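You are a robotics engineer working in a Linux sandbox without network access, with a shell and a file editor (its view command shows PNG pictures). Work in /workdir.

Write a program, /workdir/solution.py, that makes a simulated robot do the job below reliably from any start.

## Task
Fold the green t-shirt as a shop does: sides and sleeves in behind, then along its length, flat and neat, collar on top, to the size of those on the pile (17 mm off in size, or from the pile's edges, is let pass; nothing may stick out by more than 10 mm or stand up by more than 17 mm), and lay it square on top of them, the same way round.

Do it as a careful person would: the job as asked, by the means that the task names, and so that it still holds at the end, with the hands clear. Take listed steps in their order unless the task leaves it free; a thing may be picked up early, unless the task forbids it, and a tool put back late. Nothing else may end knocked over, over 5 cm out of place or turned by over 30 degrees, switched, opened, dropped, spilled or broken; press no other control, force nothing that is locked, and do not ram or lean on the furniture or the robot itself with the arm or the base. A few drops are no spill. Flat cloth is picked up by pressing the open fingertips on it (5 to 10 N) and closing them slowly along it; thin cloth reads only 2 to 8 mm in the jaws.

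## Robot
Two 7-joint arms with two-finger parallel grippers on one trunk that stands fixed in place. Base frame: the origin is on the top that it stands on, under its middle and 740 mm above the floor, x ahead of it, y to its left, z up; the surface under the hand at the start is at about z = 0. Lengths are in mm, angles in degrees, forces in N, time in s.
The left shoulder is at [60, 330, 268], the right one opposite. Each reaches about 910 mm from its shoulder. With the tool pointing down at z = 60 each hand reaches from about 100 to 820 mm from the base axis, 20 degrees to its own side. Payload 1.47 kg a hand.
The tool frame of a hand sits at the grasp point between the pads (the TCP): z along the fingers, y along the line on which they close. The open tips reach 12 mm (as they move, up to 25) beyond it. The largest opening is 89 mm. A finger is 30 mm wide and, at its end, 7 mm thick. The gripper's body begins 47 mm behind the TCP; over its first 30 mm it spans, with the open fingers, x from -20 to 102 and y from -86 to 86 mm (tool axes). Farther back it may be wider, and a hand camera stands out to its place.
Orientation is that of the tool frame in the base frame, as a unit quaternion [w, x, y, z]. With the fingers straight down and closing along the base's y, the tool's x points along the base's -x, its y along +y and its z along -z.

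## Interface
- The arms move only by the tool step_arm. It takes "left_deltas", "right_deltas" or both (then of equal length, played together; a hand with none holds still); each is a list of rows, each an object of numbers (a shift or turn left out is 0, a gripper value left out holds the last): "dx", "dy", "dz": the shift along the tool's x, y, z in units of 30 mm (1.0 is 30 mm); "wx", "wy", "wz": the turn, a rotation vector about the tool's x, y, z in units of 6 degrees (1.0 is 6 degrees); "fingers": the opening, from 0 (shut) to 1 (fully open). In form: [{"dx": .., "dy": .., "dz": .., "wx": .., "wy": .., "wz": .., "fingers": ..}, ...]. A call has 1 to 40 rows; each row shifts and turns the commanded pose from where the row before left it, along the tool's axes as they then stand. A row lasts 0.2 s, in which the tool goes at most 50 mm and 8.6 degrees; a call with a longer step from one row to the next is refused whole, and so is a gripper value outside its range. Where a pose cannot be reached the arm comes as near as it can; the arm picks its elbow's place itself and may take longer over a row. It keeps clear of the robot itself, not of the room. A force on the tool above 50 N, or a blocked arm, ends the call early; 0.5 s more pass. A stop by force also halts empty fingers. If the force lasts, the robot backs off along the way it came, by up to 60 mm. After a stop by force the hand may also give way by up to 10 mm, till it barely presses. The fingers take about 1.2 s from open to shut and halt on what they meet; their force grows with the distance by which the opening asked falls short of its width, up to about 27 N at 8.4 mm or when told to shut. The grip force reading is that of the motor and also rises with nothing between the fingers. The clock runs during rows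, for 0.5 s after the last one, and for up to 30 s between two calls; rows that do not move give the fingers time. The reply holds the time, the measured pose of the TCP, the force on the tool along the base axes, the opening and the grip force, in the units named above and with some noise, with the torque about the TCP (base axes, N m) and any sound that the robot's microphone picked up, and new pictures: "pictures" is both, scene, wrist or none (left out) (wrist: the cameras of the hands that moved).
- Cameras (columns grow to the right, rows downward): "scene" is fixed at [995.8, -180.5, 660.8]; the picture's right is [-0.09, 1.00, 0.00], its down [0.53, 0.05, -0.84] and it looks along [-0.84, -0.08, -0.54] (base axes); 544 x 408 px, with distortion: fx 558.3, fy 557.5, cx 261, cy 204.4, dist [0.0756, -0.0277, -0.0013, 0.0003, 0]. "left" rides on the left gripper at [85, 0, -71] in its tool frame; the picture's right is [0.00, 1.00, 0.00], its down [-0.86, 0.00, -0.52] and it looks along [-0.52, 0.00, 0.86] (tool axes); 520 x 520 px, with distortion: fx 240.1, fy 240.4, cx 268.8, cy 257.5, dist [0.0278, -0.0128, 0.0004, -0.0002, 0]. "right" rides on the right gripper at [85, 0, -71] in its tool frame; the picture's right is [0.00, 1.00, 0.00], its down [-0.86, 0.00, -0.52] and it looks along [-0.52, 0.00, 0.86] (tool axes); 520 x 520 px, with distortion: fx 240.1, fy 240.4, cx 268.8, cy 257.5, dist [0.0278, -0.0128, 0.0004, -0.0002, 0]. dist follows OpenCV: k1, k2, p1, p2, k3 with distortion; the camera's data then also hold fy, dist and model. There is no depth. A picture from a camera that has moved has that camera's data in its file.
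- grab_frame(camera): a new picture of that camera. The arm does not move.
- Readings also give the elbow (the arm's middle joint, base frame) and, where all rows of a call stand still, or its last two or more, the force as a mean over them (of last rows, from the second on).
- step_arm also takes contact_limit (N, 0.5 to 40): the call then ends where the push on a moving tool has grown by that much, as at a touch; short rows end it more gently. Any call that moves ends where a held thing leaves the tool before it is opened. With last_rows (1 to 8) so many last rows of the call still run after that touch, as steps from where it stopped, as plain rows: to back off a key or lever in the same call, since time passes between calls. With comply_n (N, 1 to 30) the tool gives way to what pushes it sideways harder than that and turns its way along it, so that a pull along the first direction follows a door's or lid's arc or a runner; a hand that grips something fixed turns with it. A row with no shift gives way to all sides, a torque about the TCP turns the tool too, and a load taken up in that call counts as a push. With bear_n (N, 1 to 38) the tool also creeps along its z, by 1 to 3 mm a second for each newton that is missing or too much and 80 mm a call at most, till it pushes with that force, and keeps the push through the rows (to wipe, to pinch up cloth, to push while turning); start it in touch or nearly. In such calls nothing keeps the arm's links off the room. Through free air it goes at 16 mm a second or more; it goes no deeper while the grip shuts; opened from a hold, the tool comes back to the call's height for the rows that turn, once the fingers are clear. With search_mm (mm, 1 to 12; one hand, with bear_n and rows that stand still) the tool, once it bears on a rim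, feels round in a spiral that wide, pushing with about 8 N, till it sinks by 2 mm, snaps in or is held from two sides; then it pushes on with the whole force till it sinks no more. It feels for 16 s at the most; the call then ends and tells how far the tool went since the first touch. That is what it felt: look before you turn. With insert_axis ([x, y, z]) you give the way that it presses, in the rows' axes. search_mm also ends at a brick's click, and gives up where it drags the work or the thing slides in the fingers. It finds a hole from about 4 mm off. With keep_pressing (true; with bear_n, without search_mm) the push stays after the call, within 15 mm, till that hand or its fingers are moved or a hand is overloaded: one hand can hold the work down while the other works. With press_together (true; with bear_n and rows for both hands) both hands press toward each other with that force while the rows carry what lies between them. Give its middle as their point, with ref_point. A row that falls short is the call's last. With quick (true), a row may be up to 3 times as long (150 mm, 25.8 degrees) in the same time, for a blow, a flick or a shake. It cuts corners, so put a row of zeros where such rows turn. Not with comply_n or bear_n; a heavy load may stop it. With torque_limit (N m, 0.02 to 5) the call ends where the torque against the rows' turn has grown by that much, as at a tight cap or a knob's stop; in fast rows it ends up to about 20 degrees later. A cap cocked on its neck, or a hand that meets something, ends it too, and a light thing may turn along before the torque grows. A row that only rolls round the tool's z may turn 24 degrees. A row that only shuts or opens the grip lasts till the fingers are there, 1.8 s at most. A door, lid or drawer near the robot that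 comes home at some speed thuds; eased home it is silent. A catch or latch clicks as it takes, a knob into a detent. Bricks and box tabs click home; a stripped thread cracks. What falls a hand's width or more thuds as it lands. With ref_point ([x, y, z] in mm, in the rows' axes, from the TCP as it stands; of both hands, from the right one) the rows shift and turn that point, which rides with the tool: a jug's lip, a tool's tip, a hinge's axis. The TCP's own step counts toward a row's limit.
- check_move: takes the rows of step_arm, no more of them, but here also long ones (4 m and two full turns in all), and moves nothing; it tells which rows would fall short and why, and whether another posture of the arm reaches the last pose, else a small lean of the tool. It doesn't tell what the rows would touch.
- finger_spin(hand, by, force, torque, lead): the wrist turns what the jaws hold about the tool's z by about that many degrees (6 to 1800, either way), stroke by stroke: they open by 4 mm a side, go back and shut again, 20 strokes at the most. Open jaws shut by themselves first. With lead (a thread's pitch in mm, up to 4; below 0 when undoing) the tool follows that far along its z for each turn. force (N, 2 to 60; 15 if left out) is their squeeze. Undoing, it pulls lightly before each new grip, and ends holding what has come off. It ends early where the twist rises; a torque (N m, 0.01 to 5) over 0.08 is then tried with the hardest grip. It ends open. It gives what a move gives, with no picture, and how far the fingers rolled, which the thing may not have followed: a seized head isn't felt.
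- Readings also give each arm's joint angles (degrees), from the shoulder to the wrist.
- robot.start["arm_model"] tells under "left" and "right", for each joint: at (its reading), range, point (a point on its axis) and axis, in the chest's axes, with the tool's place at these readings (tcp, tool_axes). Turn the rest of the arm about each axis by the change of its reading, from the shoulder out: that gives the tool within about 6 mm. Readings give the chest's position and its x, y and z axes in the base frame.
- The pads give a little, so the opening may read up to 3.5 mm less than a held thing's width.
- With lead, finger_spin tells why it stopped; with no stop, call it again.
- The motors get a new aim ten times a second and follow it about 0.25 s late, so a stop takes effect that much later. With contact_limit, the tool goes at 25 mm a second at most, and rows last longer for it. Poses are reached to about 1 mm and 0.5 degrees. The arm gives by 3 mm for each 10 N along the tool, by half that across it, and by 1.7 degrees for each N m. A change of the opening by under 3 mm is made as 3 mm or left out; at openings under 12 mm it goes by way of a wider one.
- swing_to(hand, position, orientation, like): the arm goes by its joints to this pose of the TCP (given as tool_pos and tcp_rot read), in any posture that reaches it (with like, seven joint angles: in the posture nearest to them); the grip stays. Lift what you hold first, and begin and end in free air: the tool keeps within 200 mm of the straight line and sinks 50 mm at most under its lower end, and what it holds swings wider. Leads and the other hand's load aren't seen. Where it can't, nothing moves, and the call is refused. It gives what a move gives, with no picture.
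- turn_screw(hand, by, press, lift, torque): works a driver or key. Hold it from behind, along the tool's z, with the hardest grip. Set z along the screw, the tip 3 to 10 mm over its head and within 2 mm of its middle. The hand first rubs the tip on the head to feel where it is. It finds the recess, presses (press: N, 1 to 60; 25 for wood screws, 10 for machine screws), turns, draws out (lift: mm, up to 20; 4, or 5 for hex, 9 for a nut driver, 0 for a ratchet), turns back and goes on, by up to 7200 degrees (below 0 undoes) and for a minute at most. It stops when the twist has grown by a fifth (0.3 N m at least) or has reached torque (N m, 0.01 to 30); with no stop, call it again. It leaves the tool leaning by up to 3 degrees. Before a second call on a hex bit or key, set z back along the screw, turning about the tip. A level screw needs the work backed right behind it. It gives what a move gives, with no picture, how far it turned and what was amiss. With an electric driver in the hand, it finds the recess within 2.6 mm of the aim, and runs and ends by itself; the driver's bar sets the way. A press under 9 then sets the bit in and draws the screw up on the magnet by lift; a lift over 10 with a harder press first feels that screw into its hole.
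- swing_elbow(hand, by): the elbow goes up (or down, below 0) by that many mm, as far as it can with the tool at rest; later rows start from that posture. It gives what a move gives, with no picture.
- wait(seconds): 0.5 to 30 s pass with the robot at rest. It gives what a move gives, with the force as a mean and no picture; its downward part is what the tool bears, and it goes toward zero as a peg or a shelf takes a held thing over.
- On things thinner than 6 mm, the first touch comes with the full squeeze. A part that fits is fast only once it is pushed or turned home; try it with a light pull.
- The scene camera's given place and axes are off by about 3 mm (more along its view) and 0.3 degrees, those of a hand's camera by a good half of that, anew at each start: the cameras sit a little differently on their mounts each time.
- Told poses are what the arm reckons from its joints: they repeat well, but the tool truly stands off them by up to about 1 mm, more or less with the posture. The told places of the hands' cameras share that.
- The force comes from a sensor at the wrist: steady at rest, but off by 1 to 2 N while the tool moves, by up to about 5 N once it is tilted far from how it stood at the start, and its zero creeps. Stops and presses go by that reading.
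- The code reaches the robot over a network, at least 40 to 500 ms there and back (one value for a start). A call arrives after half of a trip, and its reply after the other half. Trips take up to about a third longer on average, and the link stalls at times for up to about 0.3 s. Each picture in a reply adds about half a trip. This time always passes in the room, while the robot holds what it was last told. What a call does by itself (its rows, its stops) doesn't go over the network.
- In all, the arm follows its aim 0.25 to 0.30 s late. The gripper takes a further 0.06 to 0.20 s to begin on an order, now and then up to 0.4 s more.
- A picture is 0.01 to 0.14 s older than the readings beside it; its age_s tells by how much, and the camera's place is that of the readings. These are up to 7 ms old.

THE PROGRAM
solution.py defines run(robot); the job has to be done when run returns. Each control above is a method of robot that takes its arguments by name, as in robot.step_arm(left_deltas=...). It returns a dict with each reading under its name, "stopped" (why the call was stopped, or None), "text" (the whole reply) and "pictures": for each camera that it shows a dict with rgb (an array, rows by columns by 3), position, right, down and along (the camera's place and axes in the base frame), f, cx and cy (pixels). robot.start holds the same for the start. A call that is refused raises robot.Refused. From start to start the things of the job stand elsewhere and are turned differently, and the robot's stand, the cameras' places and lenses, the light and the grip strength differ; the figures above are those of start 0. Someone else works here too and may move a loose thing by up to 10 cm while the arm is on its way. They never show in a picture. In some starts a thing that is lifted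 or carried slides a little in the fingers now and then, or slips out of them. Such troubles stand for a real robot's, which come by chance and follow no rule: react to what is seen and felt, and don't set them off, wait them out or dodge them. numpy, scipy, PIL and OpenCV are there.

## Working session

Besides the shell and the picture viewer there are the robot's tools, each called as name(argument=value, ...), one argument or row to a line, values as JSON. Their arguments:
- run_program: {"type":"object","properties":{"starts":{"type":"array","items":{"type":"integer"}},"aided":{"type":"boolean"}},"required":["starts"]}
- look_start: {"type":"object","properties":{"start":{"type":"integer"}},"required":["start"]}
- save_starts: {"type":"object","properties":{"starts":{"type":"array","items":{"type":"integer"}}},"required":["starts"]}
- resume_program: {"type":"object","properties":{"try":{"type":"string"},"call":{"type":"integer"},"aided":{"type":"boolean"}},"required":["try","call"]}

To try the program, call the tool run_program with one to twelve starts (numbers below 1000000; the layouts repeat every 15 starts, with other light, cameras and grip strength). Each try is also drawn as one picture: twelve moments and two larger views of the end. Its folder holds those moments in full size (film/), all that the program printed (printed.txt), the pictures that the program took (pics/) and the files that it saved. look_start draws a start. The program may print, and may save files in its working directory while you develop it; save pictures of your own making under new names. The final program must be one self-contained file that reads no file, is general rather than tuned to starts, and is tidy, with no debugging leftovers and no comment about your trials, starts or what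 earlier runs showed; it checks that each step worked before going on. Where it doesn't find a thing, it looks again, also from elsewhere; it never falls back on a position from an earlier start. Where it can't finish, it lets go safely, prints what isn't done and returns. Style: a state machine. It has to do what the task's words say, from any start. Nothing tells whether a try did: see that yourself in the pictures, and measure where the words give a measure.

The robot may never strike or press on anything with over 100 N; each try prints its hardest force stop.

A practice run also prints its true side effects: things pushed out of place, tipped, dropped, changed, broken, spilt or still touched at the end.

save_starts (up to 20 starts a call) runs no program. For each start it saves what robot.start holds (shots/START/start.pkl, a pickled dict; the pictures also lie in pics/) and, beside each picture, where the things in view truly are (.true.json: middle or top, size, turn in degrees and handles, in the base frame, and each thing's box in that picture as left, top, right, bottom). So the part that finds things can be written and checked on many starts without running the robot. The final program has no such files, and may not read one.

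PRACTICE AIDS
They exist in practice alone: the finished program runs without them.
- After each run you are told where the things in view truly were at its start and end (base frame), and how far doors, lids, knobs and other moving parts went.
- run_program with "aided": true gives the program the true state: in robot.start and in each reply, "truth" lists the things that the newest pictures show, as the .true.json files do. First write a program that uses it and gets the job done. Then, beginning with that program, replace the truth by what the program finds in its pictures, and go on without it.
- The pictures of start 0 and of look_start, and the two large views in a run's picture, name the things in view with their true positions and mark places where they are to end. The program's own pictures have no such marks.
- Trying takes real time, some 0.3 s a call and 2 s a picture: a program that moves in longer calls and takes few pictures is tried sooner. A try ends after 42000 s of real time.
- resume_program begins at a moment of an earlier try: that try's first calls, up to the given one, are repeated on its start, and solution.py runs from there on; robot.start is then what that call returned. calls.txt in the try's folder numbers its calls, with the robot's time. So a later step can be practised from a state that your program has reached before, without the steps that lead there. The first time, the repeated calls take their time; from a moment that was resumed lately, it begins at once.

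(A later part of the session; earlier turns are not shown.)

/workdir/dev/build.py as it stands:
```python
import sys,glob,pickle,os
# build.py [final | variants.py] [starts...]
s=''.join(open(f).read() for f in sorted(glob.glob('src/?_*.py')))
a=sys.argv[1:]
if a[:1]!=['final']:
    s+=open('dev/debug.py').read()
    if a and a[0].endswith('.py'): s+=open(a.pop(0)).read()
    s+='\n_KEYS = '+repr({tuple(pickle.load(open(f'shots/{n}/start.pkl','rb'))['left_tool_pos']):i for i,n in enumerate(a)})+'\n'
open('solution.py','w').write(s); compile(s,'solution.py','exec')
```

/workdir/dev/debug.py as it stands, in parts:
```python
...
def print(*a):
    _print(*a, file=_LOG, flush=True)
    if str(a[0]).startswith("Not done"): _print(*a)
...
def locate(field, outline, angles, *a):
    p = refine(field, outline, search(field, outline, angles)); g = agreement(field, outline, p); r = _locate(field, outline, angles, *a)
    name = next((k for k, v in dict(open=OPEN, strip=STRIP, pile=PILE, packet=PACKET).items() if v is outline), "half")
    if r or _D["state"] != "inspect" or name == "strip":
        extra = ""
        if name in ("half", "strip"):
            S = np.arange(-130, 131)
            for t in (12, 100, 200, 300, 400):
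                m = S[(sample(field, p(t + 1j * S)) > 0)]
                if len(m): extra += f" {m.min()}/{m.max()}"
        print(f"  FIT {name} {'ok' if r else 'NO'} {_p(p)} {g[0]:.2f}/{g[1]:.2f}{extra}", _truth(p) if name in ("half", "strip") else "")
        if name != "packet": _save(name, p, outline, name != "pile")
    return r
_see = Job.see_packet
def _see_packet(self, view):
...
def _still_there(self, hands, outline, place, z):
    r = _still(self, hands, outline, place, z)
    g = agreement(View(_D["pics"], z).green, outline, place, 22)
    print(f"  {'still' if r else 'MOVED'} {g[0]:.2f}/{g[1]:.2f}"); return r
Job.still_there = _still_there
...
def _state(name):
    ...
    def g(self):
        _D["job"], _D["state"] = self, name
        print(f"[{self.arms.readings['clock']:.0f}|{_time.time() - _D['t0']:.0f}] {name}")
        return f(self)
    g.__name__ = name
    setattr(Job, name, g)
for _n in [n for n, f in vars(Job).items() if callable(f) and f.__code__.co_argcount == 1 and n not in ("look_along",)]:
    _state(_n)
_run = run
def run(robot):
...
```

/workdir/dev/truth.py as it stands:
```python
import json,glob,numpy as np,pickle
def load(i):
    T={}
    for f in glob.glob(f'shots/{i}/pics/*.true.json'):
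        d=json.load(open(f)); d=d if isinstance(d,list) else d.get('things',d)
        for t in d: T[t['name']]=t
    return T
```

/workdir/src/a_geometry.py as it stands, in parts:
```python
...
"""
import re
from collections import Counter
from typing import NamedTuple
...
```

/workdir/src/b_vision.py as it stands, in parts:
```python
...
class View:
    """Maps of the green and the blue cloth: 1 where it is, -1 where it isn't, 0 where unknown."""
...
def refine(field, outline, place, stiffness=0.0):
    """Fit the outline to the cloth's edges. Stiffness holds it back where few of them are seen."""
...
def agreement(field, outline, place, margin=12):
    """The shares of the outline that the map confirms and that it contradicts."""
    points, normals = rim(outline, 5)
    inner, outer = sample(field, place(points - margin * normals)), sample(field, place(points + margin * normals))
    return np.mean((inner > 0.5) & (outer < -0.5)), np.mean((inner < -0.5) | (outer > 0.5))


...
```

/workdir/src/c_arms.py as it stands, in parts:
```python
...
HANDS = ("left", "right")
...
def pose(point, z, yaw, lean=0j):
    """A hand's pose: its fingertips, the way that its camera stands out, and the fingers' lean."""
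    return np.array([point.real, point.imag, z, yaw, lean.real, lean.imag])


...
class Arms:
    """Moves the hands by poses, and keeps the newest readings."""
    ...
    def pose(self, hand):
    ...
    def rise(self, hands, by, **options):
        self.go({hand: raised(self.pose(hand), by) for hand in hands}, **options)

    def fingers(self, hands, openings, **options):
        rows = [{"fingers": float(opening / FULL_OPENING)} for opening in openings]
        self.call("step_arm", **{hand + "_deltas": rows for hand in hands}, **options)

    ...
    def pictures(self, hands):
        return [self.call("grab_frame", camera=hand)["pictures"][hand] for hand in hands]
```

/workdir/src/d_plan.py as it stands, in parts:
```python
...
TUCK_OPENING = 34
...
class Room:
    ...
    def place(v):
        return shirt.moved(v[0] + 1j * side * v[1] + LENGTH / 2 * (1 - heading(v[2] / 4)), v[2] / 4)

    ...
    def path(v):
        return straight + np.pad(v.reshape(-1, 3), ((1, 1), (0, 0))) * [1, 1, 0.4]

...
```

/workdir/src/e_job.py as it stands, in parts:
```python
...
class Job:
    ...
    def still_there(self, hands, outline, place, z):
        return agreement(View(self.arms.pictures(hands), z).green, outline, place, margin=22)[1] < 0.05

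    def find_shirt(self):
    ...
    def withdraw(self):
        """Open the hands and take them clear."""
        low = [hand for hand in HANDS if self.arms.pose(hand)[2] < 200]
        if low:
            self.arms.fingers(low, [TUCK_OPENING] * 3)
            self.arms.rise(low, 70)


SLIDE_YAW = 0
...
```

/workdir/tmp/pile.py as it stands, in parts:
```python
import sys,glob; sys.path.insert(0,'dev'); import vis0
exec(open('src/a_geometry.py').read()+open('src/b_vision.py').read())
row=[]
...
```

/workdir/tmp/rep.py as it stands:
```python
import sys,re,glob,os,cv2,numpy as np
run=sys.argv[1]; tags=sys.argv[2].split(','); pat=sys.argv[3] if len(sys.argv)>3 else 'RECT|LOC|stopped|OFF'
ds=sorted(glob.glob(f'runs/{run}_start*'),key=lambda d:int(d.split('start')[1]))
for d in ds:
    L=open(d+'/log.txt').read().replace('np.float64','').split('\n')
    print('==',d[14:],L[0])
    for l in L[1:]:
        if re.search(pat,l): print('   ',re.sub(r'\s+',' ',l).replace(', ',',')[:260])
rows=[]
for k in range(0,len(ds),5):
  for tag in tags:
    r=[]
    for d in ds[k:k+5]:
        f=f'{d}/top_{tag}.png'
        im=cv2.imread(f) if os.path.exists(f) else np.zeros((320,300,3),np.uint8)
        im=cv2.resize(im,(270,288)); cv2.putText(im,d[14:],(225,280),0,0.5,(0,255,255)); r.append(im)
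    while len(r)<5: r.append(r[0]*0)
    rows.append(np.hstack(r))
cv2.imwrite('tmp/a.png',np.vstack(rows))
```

```bash
cd /workdir; cat dev/e10.py | cut -c1-220; ls runs | sed 's/_start/ /' | awk '{a[$1]=a[$1]" "$2} END{for(k in a) print k,a[k]}' | sort | tail -12; grep -l "blocked" runs/*/log.txt runs/*/printed.txt 2>/dev/null
```

```text
VAR = [dict(apex=104, op=64, h=120), dict(apex=124, op=64, h=140, rel=1), dict(apex=144, op=64, h=120, rel=1), dict(apex=104, op=44, h=140), dict(apex=124, op=44, h=120, rel=1),
       dict(apex=144, op=44, h=160), dict(apex=164, op=44, h=110, rel=1), dict(apex=84, op=44, h=130, rel=1), dict(apex=124, op=44, inward=1, lean=20, h=130, cop=34), dict(apex=124, op=54, w=(87, 87), h=130, cop=34, rel=

def top(b, H, tag, z=0):
    b.go({H: [b.pose(H) + dz(45)]}, pictures="wrist")
    if not b.last["pictures"]:
        b.take(b.r.step_arm(**{H + "_deltas": [{}]}, pictures="wrist"))
    print("  TOP", tag, [t["top_z"] - z for t in b.last["truth"] if "green" in t["name"]])

def dab(b, h, p, gap, f, top):
    b.go({h: [p + dz(top + 40), p + dz(top)]}, gap=gap, step=35)
    b.fingers([h], [gap] * 7, bear_n=f)

def run(robot):
    b = Bot(robot)
    V = VAR[KEYS[tuple(robot.start["left_tool_pos"])]]
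    print(V)
    hem, u = shirt_truth(robot.start)
    hi, low = "left", "right"
    T = {hi: 395, low: 25}
    st = {hi: 3, low: -3}
    w = dict(zip((hi, low), V.get("w", (83, 83))))
    for h in HANDS:
        b.take(robot.swing_elbow(hand=h, by=100))
    def P(fr, h, s, z, k=1):
        o, a, sg = fr
        p = o + (T[h] + k * st[h]) * a + s * sg * np.cross(UP, a) + z * UP
        return pose(p, b.yaw_for(h, p, bearing(a)))
    F0 = (hem, u, -1)
    hem, u = np.array([400., -200, 0]), heading(90)
    n = np.cross(UP, u)
    F1, F2 = (hem, u, -1), (hem, u, 1)
    b.go({h: [P(F0, h, 95, 200)] for h in HANDS}, gap=34, step=48)
    pinch(b, {h: P(F0, h, w[h], 0, 0) for h in HANDS})
    b.go({h: [P(F0, h, w[h] - 3, 40), (P(F0, h, 50, 120) * 2 + P(F1, h, -100, 120)) / 3] + [P(F1, h, w[h] + s, z) for s, z in [(-215, 195), (-110, 110), (-40, 40), (0, 12)]] for h in HANDS}, step=25)
    b.fingers(HANDS, [22])
    b.go({h: [P(F1, h, w[h] + 5, 45), P(F1, h, 40, 70)] for h in HANDS}, step=35)
    w[low] -= 5
    pinch(b, {h: P(F2, h, w[h] + 0, 0, 0) for h in HANDS})
    b.go({h: [P(F2, h, w[h] + s, z) for s, z in [(-3, 35), (-65, 110), (-130, 160), (-190, 192), (-172, 165), (-140, 128), (-85, 90), (-35, 50), (3, 12)]] for h in HANDS}, step=22)
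    b.fingers(HANDS, [22])
    b.go({h: [P(F2, h, w[h] + 8, 45), P(F2, h, 40, 100)] for h in HANDS}, step=35, pictures="wrist")
    loc(b, "fold2", hem, u)
    S = {"left": V.get("S", 62), "right": -V.get("S", 62)}
    Y = {"left": 0 if V.get("inward") else -180, "right": 0}
    def Q(h, t, z, k=1.0):
        return pose(v3(c, z) + t * u + S[h] * k * n, Y[h], -n[:2] * np.sign(S[h]) * V.get("lean", 15))
    c = hem + 210 * u + 6 * n
    op, k = V.get("op", 64), V.get("k", 1.06)
    b.go({"left": [pose([360, 200, 150], Y["left"] / 3), Q("left", 40, 110, 1.4)], "right": [pose([450, -150, 150], 40), Q("right", -40, 110, 1.4)]}, gap=op, step=45)
    pinch(b, {h: Q(h, 0, 0) for h in HANDS}, op, 12, V.get("f", 7))
    A = V.get("apex", 245)
    hang = 210 - op / 2
    end = 80 - (hang - A + 40) - hang - 25
    up = [(0, 40), (30, A - 15), (80, A)]
    down = [(end + 0.6 * A + 25, A), (end + 20, 45), (end, 16)]
    b.go({h: [Q(h, t, z, k) for t, z in up + down] for h in HANDS}, step=V.get("step", 20))
    c = c + (end - 20) * u
    b.fingers(HANDS, [40])
    b.go({h: [Q(h, 14, 50, 1.04), Q(h, 20, 120, 1.3)] for h in HANDS}, step=35)
    b.go({"right": [pose([470, -330, 160], 0), pose([400, -480, 200], 0)], "left": [b.pose("left") + dz(20), b.pose("left") + dz(80)]}, step=45)
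    b.take(robot.swing_elbow(hand="left", by=100))
    H = "left"
    c, u, L, W = look(b, H, c + 115 * u, u, 14, "folded")
    loc(b, "folded", c, u)
    pile, pu = np.array([246., 481, 42]), heading(-2)
    pm = np.cross(UP, pu)
    h, cop = V["h"], V.get("cop", 40)
    d = -pu
    m = np.cross(UP, u)
    if KEYS[tuple(robot.start["left_tool_pos"])] % 2 == 0:
        for s in (-68, 68, -34, 34, 0):
            dab(b, H, pose(c - (L / 2 - 18) * u + s * m, bearing(u) - 90), 0, 12, 24)
            rise(b, [H], 35)
        top(b, H, "fold edge")
        for t, s in ((-55, 72), (-10, 72), (35, 72), (70, 72), (70, -72), (35, -72), (-10, -72), (-55, -72)):
            dab(b, H, pose(c + t * u + s * m, bearing(u)), 0, 12, 20)
            rise(b, [H], 30)
        top(b, H, "sides")
    stage = v3(pile) + 272 * pu
    dab(b, H, pose(c, bearing(u)), 80, 9, 12)
    b.go({H: [pose(v3([450, 50], b.pose(H)[2]), bearing(pu) - 2), pose(v3(stage - 220 * pm, b.pose(H)[2]), bearing(pu) - 2), pose(v3(stage, b.pose(H)[2]), bearing(pu) - 2)]}, step=22, turn=5, bear_n=9)
    rise(b, [H])
    c, u, L, W = look(b, H, stage, pu, 14, "staged")
    loc(b, "staged", c, u)
    g = c - (L / 2 - cop / 2) * u
    y, y1 = bearing(u) + 90, bearing(pu) + 90
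    b.go({H: [pose(v3(g, 120), y)]}, gap=cop)
    pinch(b, {H: pose(g, y)}, cop, 18)
    E = v3(pile) - (L / 2 - cop / 2) * pu - (cop / 2 - 10) * d
    b.go({H: [pose(v3(g - 10 * d, 45), y), pose(v3(g - 10 * d + (100 - h) / 3 * d, h + 4), y1), pose(v3(E - 120 * d, h + 4), y1),
              pose(v3(E - min(110, h - 50) * d, h), y1), pose(v3(E - 20 * d, 80), y1), pose(v3(E, 42 + 18), y1)]}, step=15, turn=5)
    if V.get("rel"):
        b.fingers([H], [0] * 4, bear_n=3)
        b.take(robot.step_arm(left_deltas=[dict(dy=float((b.tool(H)[1].T @ d)[1] * 4 / 30), fingers=g / 89) for g in (14, 22, 30, 38, 46)], bear_n=3))
    else:
        b.go({H: [pose(v3(E + (cop / 2 - 8) * d, 42 + 14), y1)]}, gap=cop, step=5)
    rise(b, [H], 60)
    look(b, H, pile + [20, 0, 0], pu, 54, "end", high=290)
    c, u, L, W = green_rect(b.last["pictures"][H], pile, pu, 54, "end")
    loc(b, "end", pile, pu)
    for t, s in ((-95, 0), (-95, 35), (-65, 0), (-95, 66)):
        dab(b, H, pose(v3(pile) + t * pu + s * pm, 90), 0, 12, 64)
        rise(b, [H], 35)
    top(b, H, "pile", 42)
012  103
013  103 118 13 133 148 28 43 58 73 88
014  58
015  103 118 13 133 148 28 43 58 73 88
016  103 118
017  103 118 13 133 148 28 43 58 73 88
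018  43 58
019  103 118 13 133 148 28 43 58 73 88
020  58
021  103 118 13 133 148 28 43 58 73 88
022  10 4 8
023  10 4 8
runs/023_start4/log.txt
runs/004_start11/printed.txt
runs/006_start169/printed.txt
runs/006_start4/printed.txt
runs/006_start64/printed.txt
runs/006_start94/printed.txt
runs/007_start0/printed.txt
runs/023_start4/printed.txt
```

```bash
cd /workdir; for f in runs/004_start11 runs/006_start169 runs/006_start4 runs/007_start0; do echo == $f; grep -n "blocked" $f/printed.txt | head -2 | cut -c1-330; done; python3 - <<'E'
import sys,pickle; sys.path.insert(0,'dev')
from truth import *
for i in range(15):
    s=pickle.load(open(f'shots/{i}/start.pkl','rb')); T=load(i); g=T['green t-shirt']; c=np.array(g['own_corners']); hem=(c[0]+c[1])[:2]/2
    b=T.get('folded blue t-shirt') or dict(centre=[65,541],yaw=-67)
    print(i,hem.round(),round(np.degrees(np.arctan2(*(np.array(g['neck'][:2])-hem)[::-1]))),b['centre'][:2],round(b['yaw']+90),'|',np.round(s['right_joint angles']).astype(int).tolist(),np.round(s['right_elbow']).tolist(),np.round(s['left_joint angles']).astype(int).tolist())
E
```

```text
== runs/004_start11
20:   stopped: stopped in row 6 (left hand): the arm was blocked (hand on something outside); the commanded pose is now the measured one
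21:   OFF left [-41.2   4.   26.8   0.1   1.6  -0.2] ['stopped in row 6 (left hand): the arm was blocked (hand on something outside); the commanded pose is now the measured one']
== runs/006_start169
48:   stopped: stopped in row 13 (right hand): the arm was blocked (upper arm on something outside); the commanded pose is now the measured one
49:   OFF left [-47.5  11.1  -7.  -13.4   4.6  -2.5] ['stopped in row 13 (right hand): the arm was blocked (upper arm on something outside); the commanded pose is now the measured one']
== runs/006_start4
23:   stopped: stopped in row 12 (right hand): the arm was blocked (forearm on something outside); the commanded pose is now the measured one
24:   OFF left [-14.6   5.1   0.3  -4.4   1.8  -0.5] ['stopped in row 12 (right hand): the arm was blocked (forearm on something outside); the commanded pose is now the measured one']
== runs/007_start0
2:   stopped: stopped in row 4 (right hand): the arm was blocked (upper arm on something outside); the commanded pose is now the measured one
3:   OFF right [ 28.8  96.4 -27.9  -2.5  -0.3   3.8] ['stopped in row 4 (right hand): the arm was blocked (upper arm on something outside); the commanded pose is now the measured one']
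0 [118. -28.] -38 [634.0, -519.0] 215 | [-67, -22, 37, 128, 14, 71, 144] [61.0, -252.0, 555.0] [23, 17, 18, 82, -5, 82, -138]
1 [ 224. -166.] 79 [65, 541] 23 | [19, 17, 21, 87, -6, 77, -140] [180.0, -270.0, 534.0] [-34, -25, 14, 131, 6, 74, 156]
2 [ 191. -174.] 68 [177.0, 552.0] 29 | [38, -8, 4, 112, 0, 76, -139] [68.0, -319.0, 565.0] [-70, -19, 41, 114, 13, 81, 147]
3 [114.   8.] -43 [612.0, -398.0] 219 | [-54, -46, 19, 144, 14, 81, 137] [-29.0, -177.0, 507.0] [29, 12, 14, 99, -3, 69, -136]
4 [90. -8.] -39 [689.0, -433.0] 240 | [-59, -20, 22, 117, 8, 82, 141] [48.0, -271.0, 560.0] [30, 11, 12, 88, -2, 82, -138]
5 [ 315. -150.] 92 [194.0, 510.0] 3 | [46, -15, -8, 119, -2, 77, -141] [46.0, -355.0, 564.0] [32, -25, -19, 133, -8, 71, -162]
6 [ 266. -160.] 90 [235.0, 562.0] -18 | [45, 5, 5, 93, 0, 81, -130] [113.0, -271.0, 555.0] [-71, -23, 40, 119, 15, 80, 144]
7 [ 225. -166.] 79 [162.0, 551.0] 25 | [29, 10, 13, 97, -2, 73, -138] [145.0, -269.0, 547.0] [-65, -15, 42, 127, 11, 65, 151]
8 [ 318. -446.] 91 [220.0, 115.0] -29 | [-54, -52, 19, 143, 15, 87, 137] [-44.0, -159.0, 488.0] [42, 19, 5, 81, -2, 80, -133]
9 [ 355. -129.] 105 [215.0, 567.0] -9 | [35, 14, 8, 99, -2, 68, -136] [153.0, -255.0, 541.0] [-56, -24, 19, 123, 8, 80, 140]
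10 [ 326. -129.] 93 [241.0, 507.0] 24 | [35, 12, 8, 84, -2, 84, -137] [149.0, -259.0, 543.0] [-33, -20, 4, 126, 1, 75, 150]
11 [ 244. -164.] 84 [106.0, 528.0] -19 | [28, 4, 9, 106, -1, 69, -143] [122.0, -288.0, 556.0] [-49, -44, 27, 130, 18, 91, 151]
12 [111.  13.] -42 [579.0, -417.0] 212 | [-58, -25, 30, 120, 12, 82, 148] [38.0, -245.0, 553.0] [48, 8, 4, 95, 0, 77, -128]
13 [ 199. -208.] 82 [246.0, 481.0] -2 | [26, -4, 4, 119, 0, 64, -150] [89.0, -312.0, 564.0] [68, -42, -39, 129, -25, 87, -142]
14 [ 358. -134.] 102 [116.0, 560.0] -10 | [29, 11, 13, 103, -3, 66, -138] [148.0, -269.0, 546.0] [-44, -23, 20, 131, 8, 70, 151]
```

```bash
cd /workdir; grep -n "^VAR\|^       dict\|one\b" dev/e[4-9].py | cut -c1-330; ls runs | sed 's/_start/ /' | awk '{a[$1]=a[$1]" "$2} END{for(k in a) print k,a[k]}' | sort | head -12; ls notes* 2>/dev/null
```

```text
dev/e4.py:19:                r = b.go({h: [p0 + (p1 - p0) * f]}, pictures="wrist" if f == 1 and z > 300 else None); snap(h)
dev/e5.py:1:VAR = [dict(mode="press", f=4, h=75), dict(mode="press", f=8, h=110), dict(mode="press", f=4, twist=1, h=150),
dev/e5.py:2:       dict(mode="diag", h=90), dict(mode="diag", h=130), dict(mode="diag", h=300), dict(mode="diag", h=90, lean=30),
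dev/e5.py:3:       dict(mode="side", h=80), dict(mode="side", h=120), dict(mode="diag", h=180, d=4, op=36)]
dev/e6.py:1:VAR = [dict(mode="diag", h=62), dict(mode="diag", h=85), dict(mode="diag", h=120), dict(mode="diag", h=170),
dev/e6.py:2:       dict(mode="line", h=75), dict(mode="line", h=140), dict(mode="side", h=90),
dev/e6.py:3:       dict(mode="diag", h=85, f=2.5, sq=1), dict(mode="diag", h=100, nopress=1), dict(mode="diag", h=85, f=9, d=8)]
dev/e7.py:1:VAR = [dict(pr="open"), dict(fast=1, pr="shut"), dict(crease=1, pr="open"), dict(S=45, pr="shut", f=30), dict(S=68, k=1.0, pr="out"),
dev/e7.py:2:       dict(w=(73, 73), pr="in"), dict(apex=215, pr="pinch"), dict(fast=1, apex=220, pr="iron"), dict(op=64, pr="open", inset=30), dict(w=(70, 82), pr="mid")]
dev/e7.py:4:def dab(b, ps, gap, f=15, slide=None):
dev/e7.py:8:    if slide is not None:
dev/e8.py:1:VAR = [dict(op=64), dict(op=64, t=220, f=10, h=55), dict(op=76, t=216, press=1), dict(op=76, t=222, f=10, h=72),
dev/e8.py:2:       dict(op=88, t=216, press=1, h=70, ins=34, cop=60), dict(op=88, t=222, dir=-60), dict(op=64, S=66, step=14, dir=-20),
dev/e8.py:3:       dict(op=76, inward=1, lean=20), dict(op=64, apex=225, k=1.08, ins=34, cop=60), dict(op=76, w=(83, 83), ins=20, cop=40)]
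dev/e9.py:1:VAR = [dict(t=213, apex=225, h=110), dict(t=205, apex=200, h=140), dict(t=205, apex=185, h=180), dict(t=200, apex=180, h=280),
dev/e9.py:2:       dict(t=210, apex=195, h=280, cop=76), dict(t=205, apex=190, S=52, lean=19, h=130, cop=76), dict(t=205, apex=190, w=(84, 79), h=85),
dev/e9.py:3:       dict(t=205, apex=190, inward=1, lean=20, h=80, diag=1), dict(t=200, apex=190, op=54, h=105, diag=1), dict(t=208, apex=200, step=12, h=280, cop=36)]
002  1
003  5
004  11 4
006  154 169 199 4 64 94
007  0 13
009  118 43 88
010  103 118 13 133 148 28 43 58 73 88
011  133 58 88
012  103
013  103 118 13 133 148 28 43 58 73 88
014  58
015  103 118 13 133 148 28 43 58 73 88
```

```bash
cd /workdir; python3 - <<'E'
import re
p='src/e_job.py'; s=open(p).read()
s=s.replace('''        return agreement(View(self.arms.pictures(hands), z).green, outline, place, margin=22)[1] < 0.05
''','''        green = View(self.arms.pictures(hands), z).green
        now = refine(green, outline, place, stiffness=0.01)
        return abs(now(outline) - place(outline)).max() < 18 and agreement(green, outline, now, margin=20)[1] < 0.22
''')
s=s.replace('''        low = [hand for hand in HANDS if self.arms.pose(hand)[2] < 200]
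        if low:
            self.arms.fingers(low, [TUCK_OPENING] * 3)
            self.arms.rise(low, 70)
''','''        low = [hand for hand in HANDS if self.arms.pose(hand)[2] < 200]
        if low:
            with contextlib.suppress(Stuck):
                self.arms.fingers(low, [TUCK_OPENING] * 3)
                self.arms.rise(low, 70)
''')
open(p,'w').write(s)
p='src/a_geometry.py'; s=open(p).read()
s=s.replace('import re\n','import contextlib\nimport re\n'); open(p,'w').write(s)
p='dev/debug.py'; s=open(p).read()
s=s.replace('''    g = agreement(View(_D["pics"], z).green, outline, place, 22)
    print(f"  {'still' if r else 'MOVED'} {g[0]:.2f}/{g[1]:.2f}"); return r''','''    G = View(_D["pics"], z).green; now = refine(G, outline, place, 0.01); g = agreement(G, outline, now, 20)
    print(f"  {'still' if r else 'MOVED'} {g[0]:.2f}/{g[1]:.2f} {abs(now(outline) - place(outline)).max():.0f}"); return r''')
# log the most backward shoulder and the sideways elbow per state
s=s.replace('''    return r
Arms.call = _calld''','''    for h in HANDS:
        q = self.readings[h + "_joint angles"]
        if q[1] < _D.get("j2" + h, [0, 99])[1]: _D["j2" + h] = [round(v) for v in q[:3]]
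    return r
Arms.call = _calld''')
s=s.replace('''        return f(self)
    g.__name__''','''        try:
            return f(self)
        finally:
            j = {h: _D.pop("j2" + h, None) for h in HANDS}
            if any(v and v[1] < -18 for v in j.values()): print("  J2", {h[0]: v for h, v in j.items() if v and v[1] < -18})
    g.__name__''')
open(p,'w').write(s)
E
python3 dev/build.py
```

```text
(no output)
```

run_program(
  starts=[1,2,5,6,7,8,9,10,11,13,14],
  aided=true,
)

```text
start 1: the program ran to its end; ended at 232 s after 128 calls; force stops 0; side effects: none; picture: runs/024_start1/film.png
truly, at the start (base frame, mm): green t-shirt middle [266.0, 61.0, 2.0], its own corners (two of the hem, then the upper outer ends) [[60.0, -136.0, 2.0], [387.0, -197.0, 2.0], [535.0, 127.0, 3.0], [39.0, 220.0, 3.0]], the middle of its top edge [303.0, 260.0, 2.0], 100% lying open
truly, at the end (base frame, mm): green t-shirt middle [59.0, 539.0, 52.0], its own corners (two of the hem, then the upper outer ends) [[133.0, 610.0, 47.0], [167.0, 546.0, 47.0], [75.0, 596.0, 54.0], [118.0, 510.0, 55.0]], the middle of its top edge [156.0, 589.0, 43.0], 28% lying open; folded yellow t-shirt middle [77.0, 537.0, 10.0], turned -69.0 degrees

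start 2: the program ran to its end; ended at 243 s after 128 calls; force stops 0; side effects: none; picture: runs/024_start2/film.png
truly, at the start (base frame, mm): green t-shirt middle [276.0, 42.0, 2.0], its own corners (two of the hem, then the upper outer ends) [[36.0, -112.0, 2.0], [346.0, -235.0, 2.0], [553.0, 55.0, 3.0], [84.0, 241.0, 3.0]], the middle of its top edge [351.0, 230.0, 2.0], 100% lying open; folded blue t-shirt middle [177.0, 552.0, 31.0], turned -61.0 degrees; folded yellow t-shirt middle [189.0, 547.0, 10.0], turned -63.0 degrees
truly, at the end (base frame, mm): green t-shirt middle [174.0, 544.0, 53.0], its own corners (two of the hem, then the upper outer ends) [[242.0, 632.0, 45.0], [293.0, 533.0, 49.0], [209.0, 574.0, 46.0], [240.0, 509.0, 56.0]], the middle of its top edge [276.0, 589.0, 43.0], 29% lying open

start 5: the program ran to its end; ended at 211 s after 125 calls; force stops 0; side effects: none; picture: runs/024_start5/film.png
truly, at the start (base frame, mm): green t-shirt middle [308.0, 81.0, 2.0], its own corners (two of the hem, then the upper outer ends) [[149.0, -155.0, 2.0], [481.0, -145.0, 2.0], [556.0, 204.0, 3.0], [52.0, 188.0, 3.0]], the middle of its top edge [301.0, 284.0, 2.0], 100% lying open; folded blue t-shirt middle [194.0, 510.0, 31.0], turned -87.0 degrees; folded yellow t-shirt middle [207.0, 505.0, 10.0], turned -89.0 degrees
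truly, at the end (base frame, mm): green t-shirt middle [186.0, 503.0, 53.0], its own corners (two of the hem, then the upper outer ends) [[289.0, 537.0, 50.0], [281.0, 473.0, 52.0], [229.0, 561.0, 51.0], [229.0, 451.0, 55.0]], the middle of its top edge [293.0, 515.0, 44.0], 28% lying open; folded blue t-shirt middle [194.0, 511.0, 31.0], turned -87.0 degrees; folded yellow t-shirt middle [207.0, 505.0, 10.0], turned -89.0 degrees

start 6: the program ran to its end; ended at 218 s after 131 calls; force stops 0; side effects: none; picture: runs/024_start6/film.png
truly, at the start (base frame, mm): green t-shirt middle [265.0, 71.0, 2.0], its own corners (two of the hem, then the upper outer ends) [[100.0, -162.0, 2.0], [433.0, -159.0, 2.0], [516.0, 187.0, 3.0], [12.0, 184.0, 3.0]], the middle of its top edge [264.0, 274.0, 2.0], 100% lying open; folded blue t-shirt middle [235.0, 562.0, 31.0], turned -108.0 degrees; folded yellow t-shirt middle [241.0, 553.0, 10.0], turned -110.0 degrees
truly, at the end (base frame, mm): green t-shirt middle [225.0, 558.0, 52.0], its own corners (two of the hem, then the upper outer ends) [[334.0, 548.0, 49.0], [303.0, 485.0, 47.0], [293.0, 583.0, 52.0], [249.0, 491.0, 55.0]], the middle of its top edge [334.0, 530.0, 46.0], 28% lying open; folded blue t-shirt middle [235.0, 563.0, 31.0], turned -108.0 degrees; folded yellow t-shirt middle [241.0, 553.0, 10.0], turned -110.0 degrees

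start 7: the program ran to its end; ended at 229 s after 128 calls; force stops 0; side effects: none; picture: runs/024_start7/film.png
truly, at the start (base frame, mm): green t-shirt middle [270.0, 61.0, 2.0], its own corners (two of the hem, then the upper outer ends) [[62.0, -133.0, 2.0], [388.0, -199.0, 2.0], [540.0, 124.0, 3.0], [45.0, 223.0, 3.0]], the middle of its top edge [310.0, 260.0, 2.0], 100% lying open; folded blue t-shirt middle [162.0, 551.0, 31.0], turned -65.0 degrees; folded yellow t-shirt middle [174.0, 547.0, 10.0], turned -67.0 degrees
truly, at the end (base frame, mm): green t-shirt middle [153.0, 550.0, 53.0], its own corners (two of the hem, then the upper outer ends) [[227.0, 636.0, 53.0], [255.0, 566.0, 52.0], [173.0, 619.0, 51.0], [209.0, 510.0, 56.0]], the middle of its top edge [247.0, 610.0, 46.0], 28% lying open

start 8: the program ran to its end; ended at 214 s after 108 calls; force stops 0; side effects: none; picture: runs/024_start8/film.png
truly, at the start (base frame, mm): green t-shirt middle [315.0, -214.0, 2.0], its own corners (two of the hem, then the upper outer ends) [[152.0, -449.0, 2.0], [485.0, -444.0, 3.0], [565.0, -96.0, 2.0], [61.0, -104.0, 3.0]], the middle of its top edge [312.0, -12.0, 2.0], 100% lying open; folded blue t-shirt middle [220.0, 115.0, 32.0], turned -119.0 degrees; folded yellow t-shirt middle [223.0, 108.0, 11.0], turned -122.0 degrees
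truly, at the end (base frame, mm): green t-shirt middle [203.0, 123.0, 54.0], its own corners (two of the hem, then the upper outer ends) [[292.0, 112.0, 52.0], [266.0, 22.0, 57.0], [255.0, 142.0, 51.0], [223.0, 47.0, 62.0]], the middle of its top edge [301.0, 67.0, 43.0], 30% lying open; folded blue t-shirt middle [220.0, 115.0, 31.0], turned -119.0 degrees; folded yellow t-shirt middle [223.0, 108.0, 10.0], turned -122.0 degrees

start 9: the program ran to its end; ended at 107 s after 56 calls; force stops 0; side effects: none; picture: runs/024_start9/film.png
truly, at the start (base frame, mm): green t-shirt middle [297.0, 95.0, 2.0], its own corners (two of the hem, then the upper outer ends) [[194.0, -171.0, 2.0], [516.0, -87.0, 2.0], [511.0, 270.0, 3.0], [25.0, 139.0, 1.0]], the middle of its top edge [245.0, 291.0, 2.0], 100% lying open; folded blue t-shirt middle [215.0, 567.0, 31.0], turned -99.0 degrees; folded yellow t-shirt middle [223.0, 552.0, 10.0], turned -102.0 degrees
truly, at the end (base frame, mm): green t-shirt middle [445.0, 54.0, 14.0], its own corners (two of the hem, then the upper outer ends) [[421.0, 67.0, 1.0], [464.0, 72.0, 1.0], [409.0, 103.0, 5.0], [486.0, 114.0, 20.0]], the middle of its top edge [412.0, 167.0, 2.0], 29% lying open
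Not done: stopped at 'halve': stopped in row 3 (left hand): the arm was blocked; the commanded pose is now the measured one

start 10: the program ran to its end; ended at 196 s after 112 calls; force stops 0; side effects: none; picture: runs/024_start10/film.png
truly, at the start (base frame, mm): green t-shirt middle [315.0, 102.0, 2.0], its own corners (two of the hem, then the upper outer ends) [[159.0, -137.0, 2.0], [492.0, -121.0, 2.0], [561.0, 228.0, 3.0], [57.0, 205.0, 3.0]], the middle of its top edge [305.0, 305.0, 2.0], 100% lying open; folded blue t-shirt middle [241.0, 507.0, 31.0], turned -66.0 degrees; folded yellow t-shirt middle [254.0, 503.0, 10.0], turned -69.0 degrees
truly, at the end (base frame, mm): green t-shirt middle [236.0, 500.0, 52.0], its own corners (two of the hem, then the upper outer ends) [[313.0, 582.0, 49.0], [336.0, 510.0, 49.0], [262.0, 565.0, 51.0], [293.0, 467.0, 56.0]], the middle of its top edge [338.0, 555.0, 43.0], 28% lying open; folded blue t-shirt middle [241.0, 507.0, 31.0], turned -66.0 degrees; folded yellow t-shirt middle [254.0, 503.0, 10.0], turned -69.0 degrees

start 11: the program ran to its end; ended at 237 s after 131 calls; force stops 0; side effects: none; picture: runs/024_start11/film.png
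truly, at the start (base frame, mm): green t-shirt middle [267.0, 66.0, 2.0], its own corners (two of the hem, then the upper outer ends) [[78.0, -147.0, 2.0], [409.0, -181.0, 2.0], [529.0, 155.0, 3.0], [27.0, 206.0, 3.0]], the middle of its top edge [287.0, 268.0, 2.0], 100% lying open; folded blue t-shirt middle [106.0, 528.0, 31.0], turned -109.0 degrees; folded yellow t-shirt middle [112.0, 519.0, 10.0], turned -112.0 degrees
truly, at the end (base frame, mm): green t-shirt middle [100.0, 530.0, 52.0], its own corners (two of the hem, then the upper outer ends) [[201.0, 532.0, 51.0], [187.0, 476.0, 48.0], [161.0, 567.0, 51.0], [124.0, 466.0, 55.0]], the middle of its top edge [205.0, 497.0, 43.0], 27% lying open; folded blue t-shirt middle [106.0, 528.0, 31.0], turned -109.0 degrees; folded yellow t-shirt middle [112.0, 519.0, 10.0], turned -112.0 degrees

start 13: the program ran to its end; ended at 224 s after 128 calls; force stops 0; side effects: none; picture: runs/024_start13/film.png
truly, at the start (base frame, mm): green t-shirt middle [233.0, 21.0, 2.0], its own corners (two of the hem, then the upper outer ends) [[34.0, -184.0, 2.0], [364.0, -232.0, 2.0], [499.0, 98.0, 3.0], [0.0, 171.0, 3.0]], the middle of its top edge [263.0, 222.0, 2.0], 100% lying open; folded blue t-shirt middle [246.0, 481.0, 31.0], turned -92.0 degrees; folded yellow t-shirt middle [256.0, 470.0, 10.0], turned -95.0 degrees
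truly, at the end (base frame, mm): green t-shirt middle [240.0, 478.0, 53.0], its own corners (two of the hem, then the upper outer ends) [[348.0, 506.0, 43.0], [336.0, 455.0, 51.0], [298.0, 520.0, 51.0], [280.0, 420.0, 57.0]], the middle of its top edge [344.0, 468.0, 43.0], 26% lying open; folded blue t-shirt middle [246.0, 481.0, 31.0], turned -93.0 degrees; folded yellow t-shirt middle [256.0, 470.0, 10.0], turned -95.0 degrees

start 14: the program ran to its end; ended at 201 s after 109 calls; force stops 0; side effects: none; picture: runs/024_start14/film.png
truly, at the start (base frame, mm): green t-shirt middle [310.0, 92.0, 2.0], its own corners (two of the hem, then the upper outer ends) [[195.0, -169.0, 2.0], [520.0, -100.0, 2.0], [533.0, 256.0, 3.0], [39.0, 152.0, 3.0]], the middle of its top edge [268.0, 290.0, 2.0], 100% lying open; folded blue t-shirt middle [116.0, 560.0, 31.0], turned -100.0 degrees; folded yellow t-shirt middle [124.0, 546.0, 10.0], turned -103.0 degrees
truly, at the end (base frame, mm): green t-shirt middle [107.0, 562.0, 52.0], its own corners (two of the hem, then the upper outer ends) [[211.0, 591.0, 55.0], [201.0, 522.0, 51.0], [166.0, 605.0, 51.0], [135.0, 495.0, 56.0]], the middle of its top edge [219.0, 547.0, 45.0], 28% lying open; folded blue t-shirt middle [115.0, 560.0, 31.0], turned -101.0 degrees; folded yellow t-shirt middle [124.0, 546.0, 10.0], turned -103.0 degrees
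```

```bash
cd /workdir; python3 tmp/rep.py 024 folded,end 'PACK|STOP|SHORT|MOVED|EMPTY|Not|CRASH|withdraw|FIT strip' | cut -c1-200
```

```text
== 1 {}
     FIT strip ok (314,-183)@81.2 0.98/0.00 -90/90 -86/88 -86/86 -88/85 -87/86 own (3,19)(0,-37)(341,64)(341,-62) neck (432,5) top 22
     PACK folded 225x199 [184,186,195,194,188] own (-1,29)(4,-28)(30,45)(35,-55) neck (105,7) top 42
     PACK staged 233x196 [181,185,193,190,187] off (7,-3)@1.4 own (-6,28)(-4,-25)(24,46)(28,-52) neck (102,5) top 40
     PACK laid 228x193 [172,183,187,190,192] off (7,1)@2.7 own (90,37)(94,-35)(33,47)(39,-48) neck (105,10) top 33 blue (-1,2)@-2
     PACK end 228x194 [171,181,187,191,193] off (5,1)@2.4 own (90,37)(94,-36)(32,48)(35,-49) neck (102,8) top 34 blue (-2,2)@-2
     PACK end 227x193 [170,181,188,192,193] off (5,1)@2.4 own (90,37)(94,-36)(32,48)(35,-49) neck (102,8) top 34 blue (-2,2)@-2
     PACK end 227x194 [172,182,188,192,193] off (4,1)@2.5 own (89,37)(94,-36)(31,48)(34,-48) neck (102,8) top 35 blue (-2,2)@-2
    [232|1755] withdraw
== 2 {}
     FIT strip ok (276,-185)@68.5 1.00/0.00 -89/90 -88/91 -91/89 -88/88 -88/86 own (8,26)(1,-42)(332,60)(345,-65) neck (433,5) top 21
     PACK folded 226x199 [185,185,194,183,176] own (10,30)(-4,-50)(30,10)(31,-65) neck (102,4) top 38
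     PACK staged 232x196 [189,187,191,177,174] off (1,-8)@1.7 own (12,32)(-5,-46)(28,12)(30,-61) neck (104,5) top 37
     PACK laid 227x200 [179,181,188,192,193] off (6,-0)@-5.8 own (100,39)(92,-74)(39,3)(34,-70) neck (106,-22) top 38 blue (0,1)@-1
     PACK end 225x199 [180,180,191,193,193] off (3,-1)@-5.1 own (97,38)(92,-74)(39,3)(34,-70) neck (105,-20) top 38 blue (0,1)@-1
     PACK end 226x198 [178,181,192,193,193] off (4,-1)@-5.0 own (97,38)(92,-73)(39,3)(34,-69) neck (105,-18) top 37 blue (0,1)@-1
     PACK end 227x199 [178,182,191,193,195] off (1,-0)@-4.8 own (97,37)(92,-74)(39,4)(34,-68) neck (105,-17) top 37 blue (0,1)@-1
    [242|1908] withdraw
== 5 {}
     FIT strip ok (409,-161)@94.6 1.00/0.00 -87/86 -86/87 -87/86 -84/84 -85/83 own (5,15)(6,-25)(345,69)(339,-57) neck (433,2) top 23
     PACK folded 227x191 [171,176,186,185,173] own (4,24)(17,-29)(30,63)(18,-60) neck (103,3) top 37
     PACK staged 234x181 [173,173,177,178,170] off (-1,-8)@1.0 own (5,23)(18,-23)(33,64)(21,-55) neck (107,3) top 35
     PACK laid 228x185 [165,173,177,183,185] off (1,-7)@-3.8 own (98,21)(85,-42)(41,48)(30,-64) neck (104,-9) top 34 blue (0,2)@-1
     PACK end 228x189 [167,175,178,185,185] off (1,-8)@-3.4 own (98,22)(85,-42)(41,49)(31,-64) neck (101,-5) top 35 blue (0,3)@-1
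     PACK end 229x191 [167,175,181,189,187] off (2,-7)@-3.3 own (98,22)(85,-42)(41,49)(31,-62) neck (100,-3) top 36 blue (0,3)@-1
     PACK end 230x193 [169,175,182,189,190] off (-1,-7)@-2.3 own (97,22)(84,-41)(39,50)(31,-60) neck (99,-0) top 31 blue (0,3)@-1
    [211|1679] withdraw
== 6 {}
     FIT strip ok (368,-172)@89.3 1.00/0.00 -85/85 -85/84 -86/84 -85/85 -86/84 own (5,19)(4,-17)(346,69)(342,-60) neck (434,3) top 23
     PACK folded 230x188 [179,179,186,182,180] own (-9,28)(-6,-22)(32,55)(28,-62) neck (105,4) top 38
     PACK staged 238x181 [178,175,178,178,178] off (-3,-10)@1.8 own (-7,32)(-5,-14)(35,61)(30,-54) neck (110,9) top 37
     PACK laid 234x193 [175,171,181,187,190] off (7,-12)@-9.1 own (100,16)(90,-52)(54,37)(34,-74) neck (114,-25) top 37 blue (1,3)@-1
     PACK end 232x190 [174,170,178,185,189] off (5,-12)@-7.9 own (100,16)(90,-52)(52,38)(35,-69) neck (112,-17) top 36 blue (1,3)@-1
     PACK end 232x193 [173,169,178,187,192] off (3,-6)@-5.5 own (100,17)(90,-53)(52,39)(36,-63) neck (107,-1) top 38 blue (1,3)@-1
     PACK end 232x193 [172,172,179,190,191] off (1,-5)@-5.5 own (100,17)(89,-52)(51,39)(36,-62) neck (106,0) top 35 blue (1,3)@-1
    [218|1886] withdraw
== 7 {}
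     FIT strip ok (307,-176)@78.7 0.94/0.05 -87/85 -86/86 -86/88 -86/84 -84/85 own (-0,12)(4,-23)(344,67)(337,-59) neck (429,10) top 22
     PACK folded 221x188 [177,180,187,181,179] own (-21,21)(-29,-28)(27,55)(19,-61) neck (99,9) top 41
     PACK staged 231x183 [178,178,182,179,177] off (3,-2)@1.5 own (-21,17)(-30,-29)(34,52)(20,-66) neck (107,3) top 40
     PACK laid 227x192 [172,173,181,188,190] off (-4,-2)@1.7 own (95,44)(88,-30)(39,53)(24,-60) neck (100,13) top 32 blue (-1,-4)@-1
     PACK end 227x193 [172,173,181,188,192] off (-4,-1)@1.9 own (95,44)(89,-31)(39,53)(25,-61) neck (101,12) top 32 blue (-1,-4)@-1
     PACK end 227x194 [172,173,180,189,192] off (-4,-1)@1.8 own (96,44)(89,-31)(39,53)(25,-61) neck (101,12) top 32 blue (-1,-4)@-1
     PACK end 229x193 [173,174,180,187,191] off (-4,-2)@2.3 own (95,44)(89,-31)(39,53)(23,-61) neck (101,12) top 32 blue (-0,-3)@-1
    [229|1846] withdraw
== 8 {}
     FIT strip ok (443,-427)@90.7 0.99/0.00 -87/87 -88/88 -86/87 -89/88 -90/86 own (10,16)(-1,-34)(338,55)(351,-63) neck (432,0) top 22
     PACK folded 228x207 [183,190,203,190,183] own (17,36)(-5,-24)(24,37)(40,-64) neck (106,-7) top 36
     PACK staged 239x204 [184,191,200,187,186] off (6,-10)@2.9 own (16,40)(-12,-17)(22,41)(36,-60) neck (106,-5) top 34
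     PACK laid 235x194 [179,189,190,193,186] off (-1,-1)@0.3 own (69,32)(89,-59)(22,40)(40,-57) neck (98,-3) top 31 blue (3,0)@-0
     PACK end 237x195 [179,189,191,194,187] off (-4,-2)@-0.1 own (67,32)(88,-60)(20,40)(38,-58) neck (97,-3) top 30 blue (3,0)@-0
    [213|1902] withdraw
== 9 {}
     FIT strip ok (484,-110)@104.0 1.00/0.00 -92/88 -89/87 -85/87 -85/85 -86/85 own (2,14)(0,-39)(341,59)(340,-61) neck (431,5) top 22
     STOP step_arm stopped in row 3 (left hand): the arm was blocked; the commanded pose is now the measured one
    Not done: stopped at 'halve': stopped in row 3 (left hand): the arm was blocked; the commanded pose is now the measured one
    [105|995] withdraw
     STOP step_arm stopped in row 1 (left hand): the arm was blocked (hand on something outside); the commanded pose is now the measured one
     STOP step_arm stopped in row 2 (left hand): the arm was blocked; the commanded pose is now the measured one
== 10 {}
     FIT strip ok (430,-140)@97.2 1.00/0.00 -84/86 -84/85 -86/84 -87/85 -84/86 own (2,20)(5,-19)(346,66)(341,-56) neck (433,5) top 22
     PACK folded 225x194 [172,184,191,188,179] own (-15,33)(4,-16)(31,51)(22,-60) neck (102,5) top 40
     PACK staged 233x186 [175,181,183,182,178] off (-0,-10)@2.1 own (-13,34)(4,-9)(35,54)(24,-54) neck (109,8) top 38
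     PACK laid 234x193 [172,179,185,191,193] off (2,-4)@-1.3 own (99,37)(90,-37)(46,44)(32,-57) neck (110,2) top 33 blue (3,0)@-1
     PACK end 234x194 [173,179,185,191,192] off (2,-4)@-1.0 own (99,37)(90,-37)(46,44)(33,-57) neck (111,3) top 33 blue (3,0)@-1
     PACK end 235x194 [172,178,185,190,193] off (2,-5)@-0.9 own (100,38)(90,-37)(46,44)(33,-58) neck (111,3) top 32 blue (3,0)@-1
    [196|1556] withdraw
== 11 {}
     FIT strip ok (330,-181)@83.7 0.98/0.00 -90/96 -86/90 -85/86 -86/86 -85/85 own (2,33)(4,-22)(348,69)(342,-70) neck (434,6) top 21
     PACK folded 228x190 [174,180,185,188,179] own (6,29)(14,-20)(29,55)(28,-59) neck (106,5) top 35
     PACK staged 236x188 [177,179,185,184,178] off (-2,-7)@3.9 own (8,29)(13,-16)(30,56)(27,-56) neck (107,5) top 33
     PACK laid 229x185 [171,171,177,182,184] off (7,2)@1.8 own (90,34)(94,-23)(42,55)(41,-52) neck (110,8) top 36 blue (0,0)@-1
     PACK end 227x184 [171,172,176,180,181] off (6,2)@1.9 own (89,34)(94,-23)(41,55)(40,-52) neck (108,6) top 42 blue (0,0)@-1
     PACK end 225x183 [170,174,177,179,181] off (4,1)@1.7 own (89,34)(94,-23)(41,55)(38,-53) neck (105,3) top 45 blue (0,0)@-1
     PACK end 230x184 [173,175,176,179,181] off (2,1)@1.6 own (89,34)(93,-24)(40,55)(37,-53) neck (104,2) top 43 blue (0,0)@-1
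    [237|1876] withdraw
== 13 {}
     FIT strip ok (318,-189)@82.4 1.00/0.00 -86/85 -84/86 -85/85 -85/83 -84/87 own (1,17)(4,-14)(343,68)(343,-70) neck (430,0) top 23
     PACK folded 224x191 [169,179,186,189,183] own (18,26)(26,-2)(36,50)(33,-62) neck (104,-1) top 39
     PACK staged 230x186 [173,178,181,183,181] off (4,-11)@1.7 own (18,31)(19,6)(36,54)(30,-56) neck (104,3) top 37
     PACK laid 224x198 [169,179,185,189,197] off (7,-8)@-6.8 own (102,27)(92,-25)(52,39)(36,-67) neck (110,-26) top 37 blue (0,-1)@-0
     PACK end 223x194 [167,179,185,189,192] off (5,-7)@-5.5 own (102,27)(92,-24)(51,39)(37,-63) neck (105,-16) top 38 blue (0,-1)@-0
     PACK end 222x191 [168,179,185,187,188] off (4,-5)@-5.4 own (102,27)(92,-24)(51,39)(37,-62) neck (101,-11) top 40 blue (0,-1)@-0
     PACK end 226x189 [167,179,183,186,188] off (2,-6)@-4.5 own (101,27)(91,-24)(51,40)(36,-61) neck (99,-11) top 41 blue (0,-1)@-1
    [224|1849] withdraw
== 14 {}
     FIT strip ok (460,-127)@101.7 1.00/0.00 -87/87 -85/85 -85/84 -81/83 -85/82 own (3,24)(6,-21)(345,74)(338,-57) neck (433,1) top 24
     PACK folded 227x190 [169,178,187,182,178] own (-13,28)(-15,-24)(31,57)(27,-62) neck (104,5) top 39
     PACK staged 238x188 [170,174,186,181,180] off (-1,-5)@2.1 own (-12,27)(-22,-19)(35,57)(26,-62) neck (107,3) top 38
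     PACK laid 231x193 [167,175,184,191,191] off (4,1)@1.2 own (90,45)(91,-24)(43,52)(32,-61) neck (106,4) top 32 blue (1,-0)@-1
     PACK end 233x193 [168,176,184,189,191] off (2,1)@0.9 own (90,46)(91,-24)(43,52)(31,-61) neck (105,4) top 32 blue (0,-0)@-2
    [200|1628] withdraw
```

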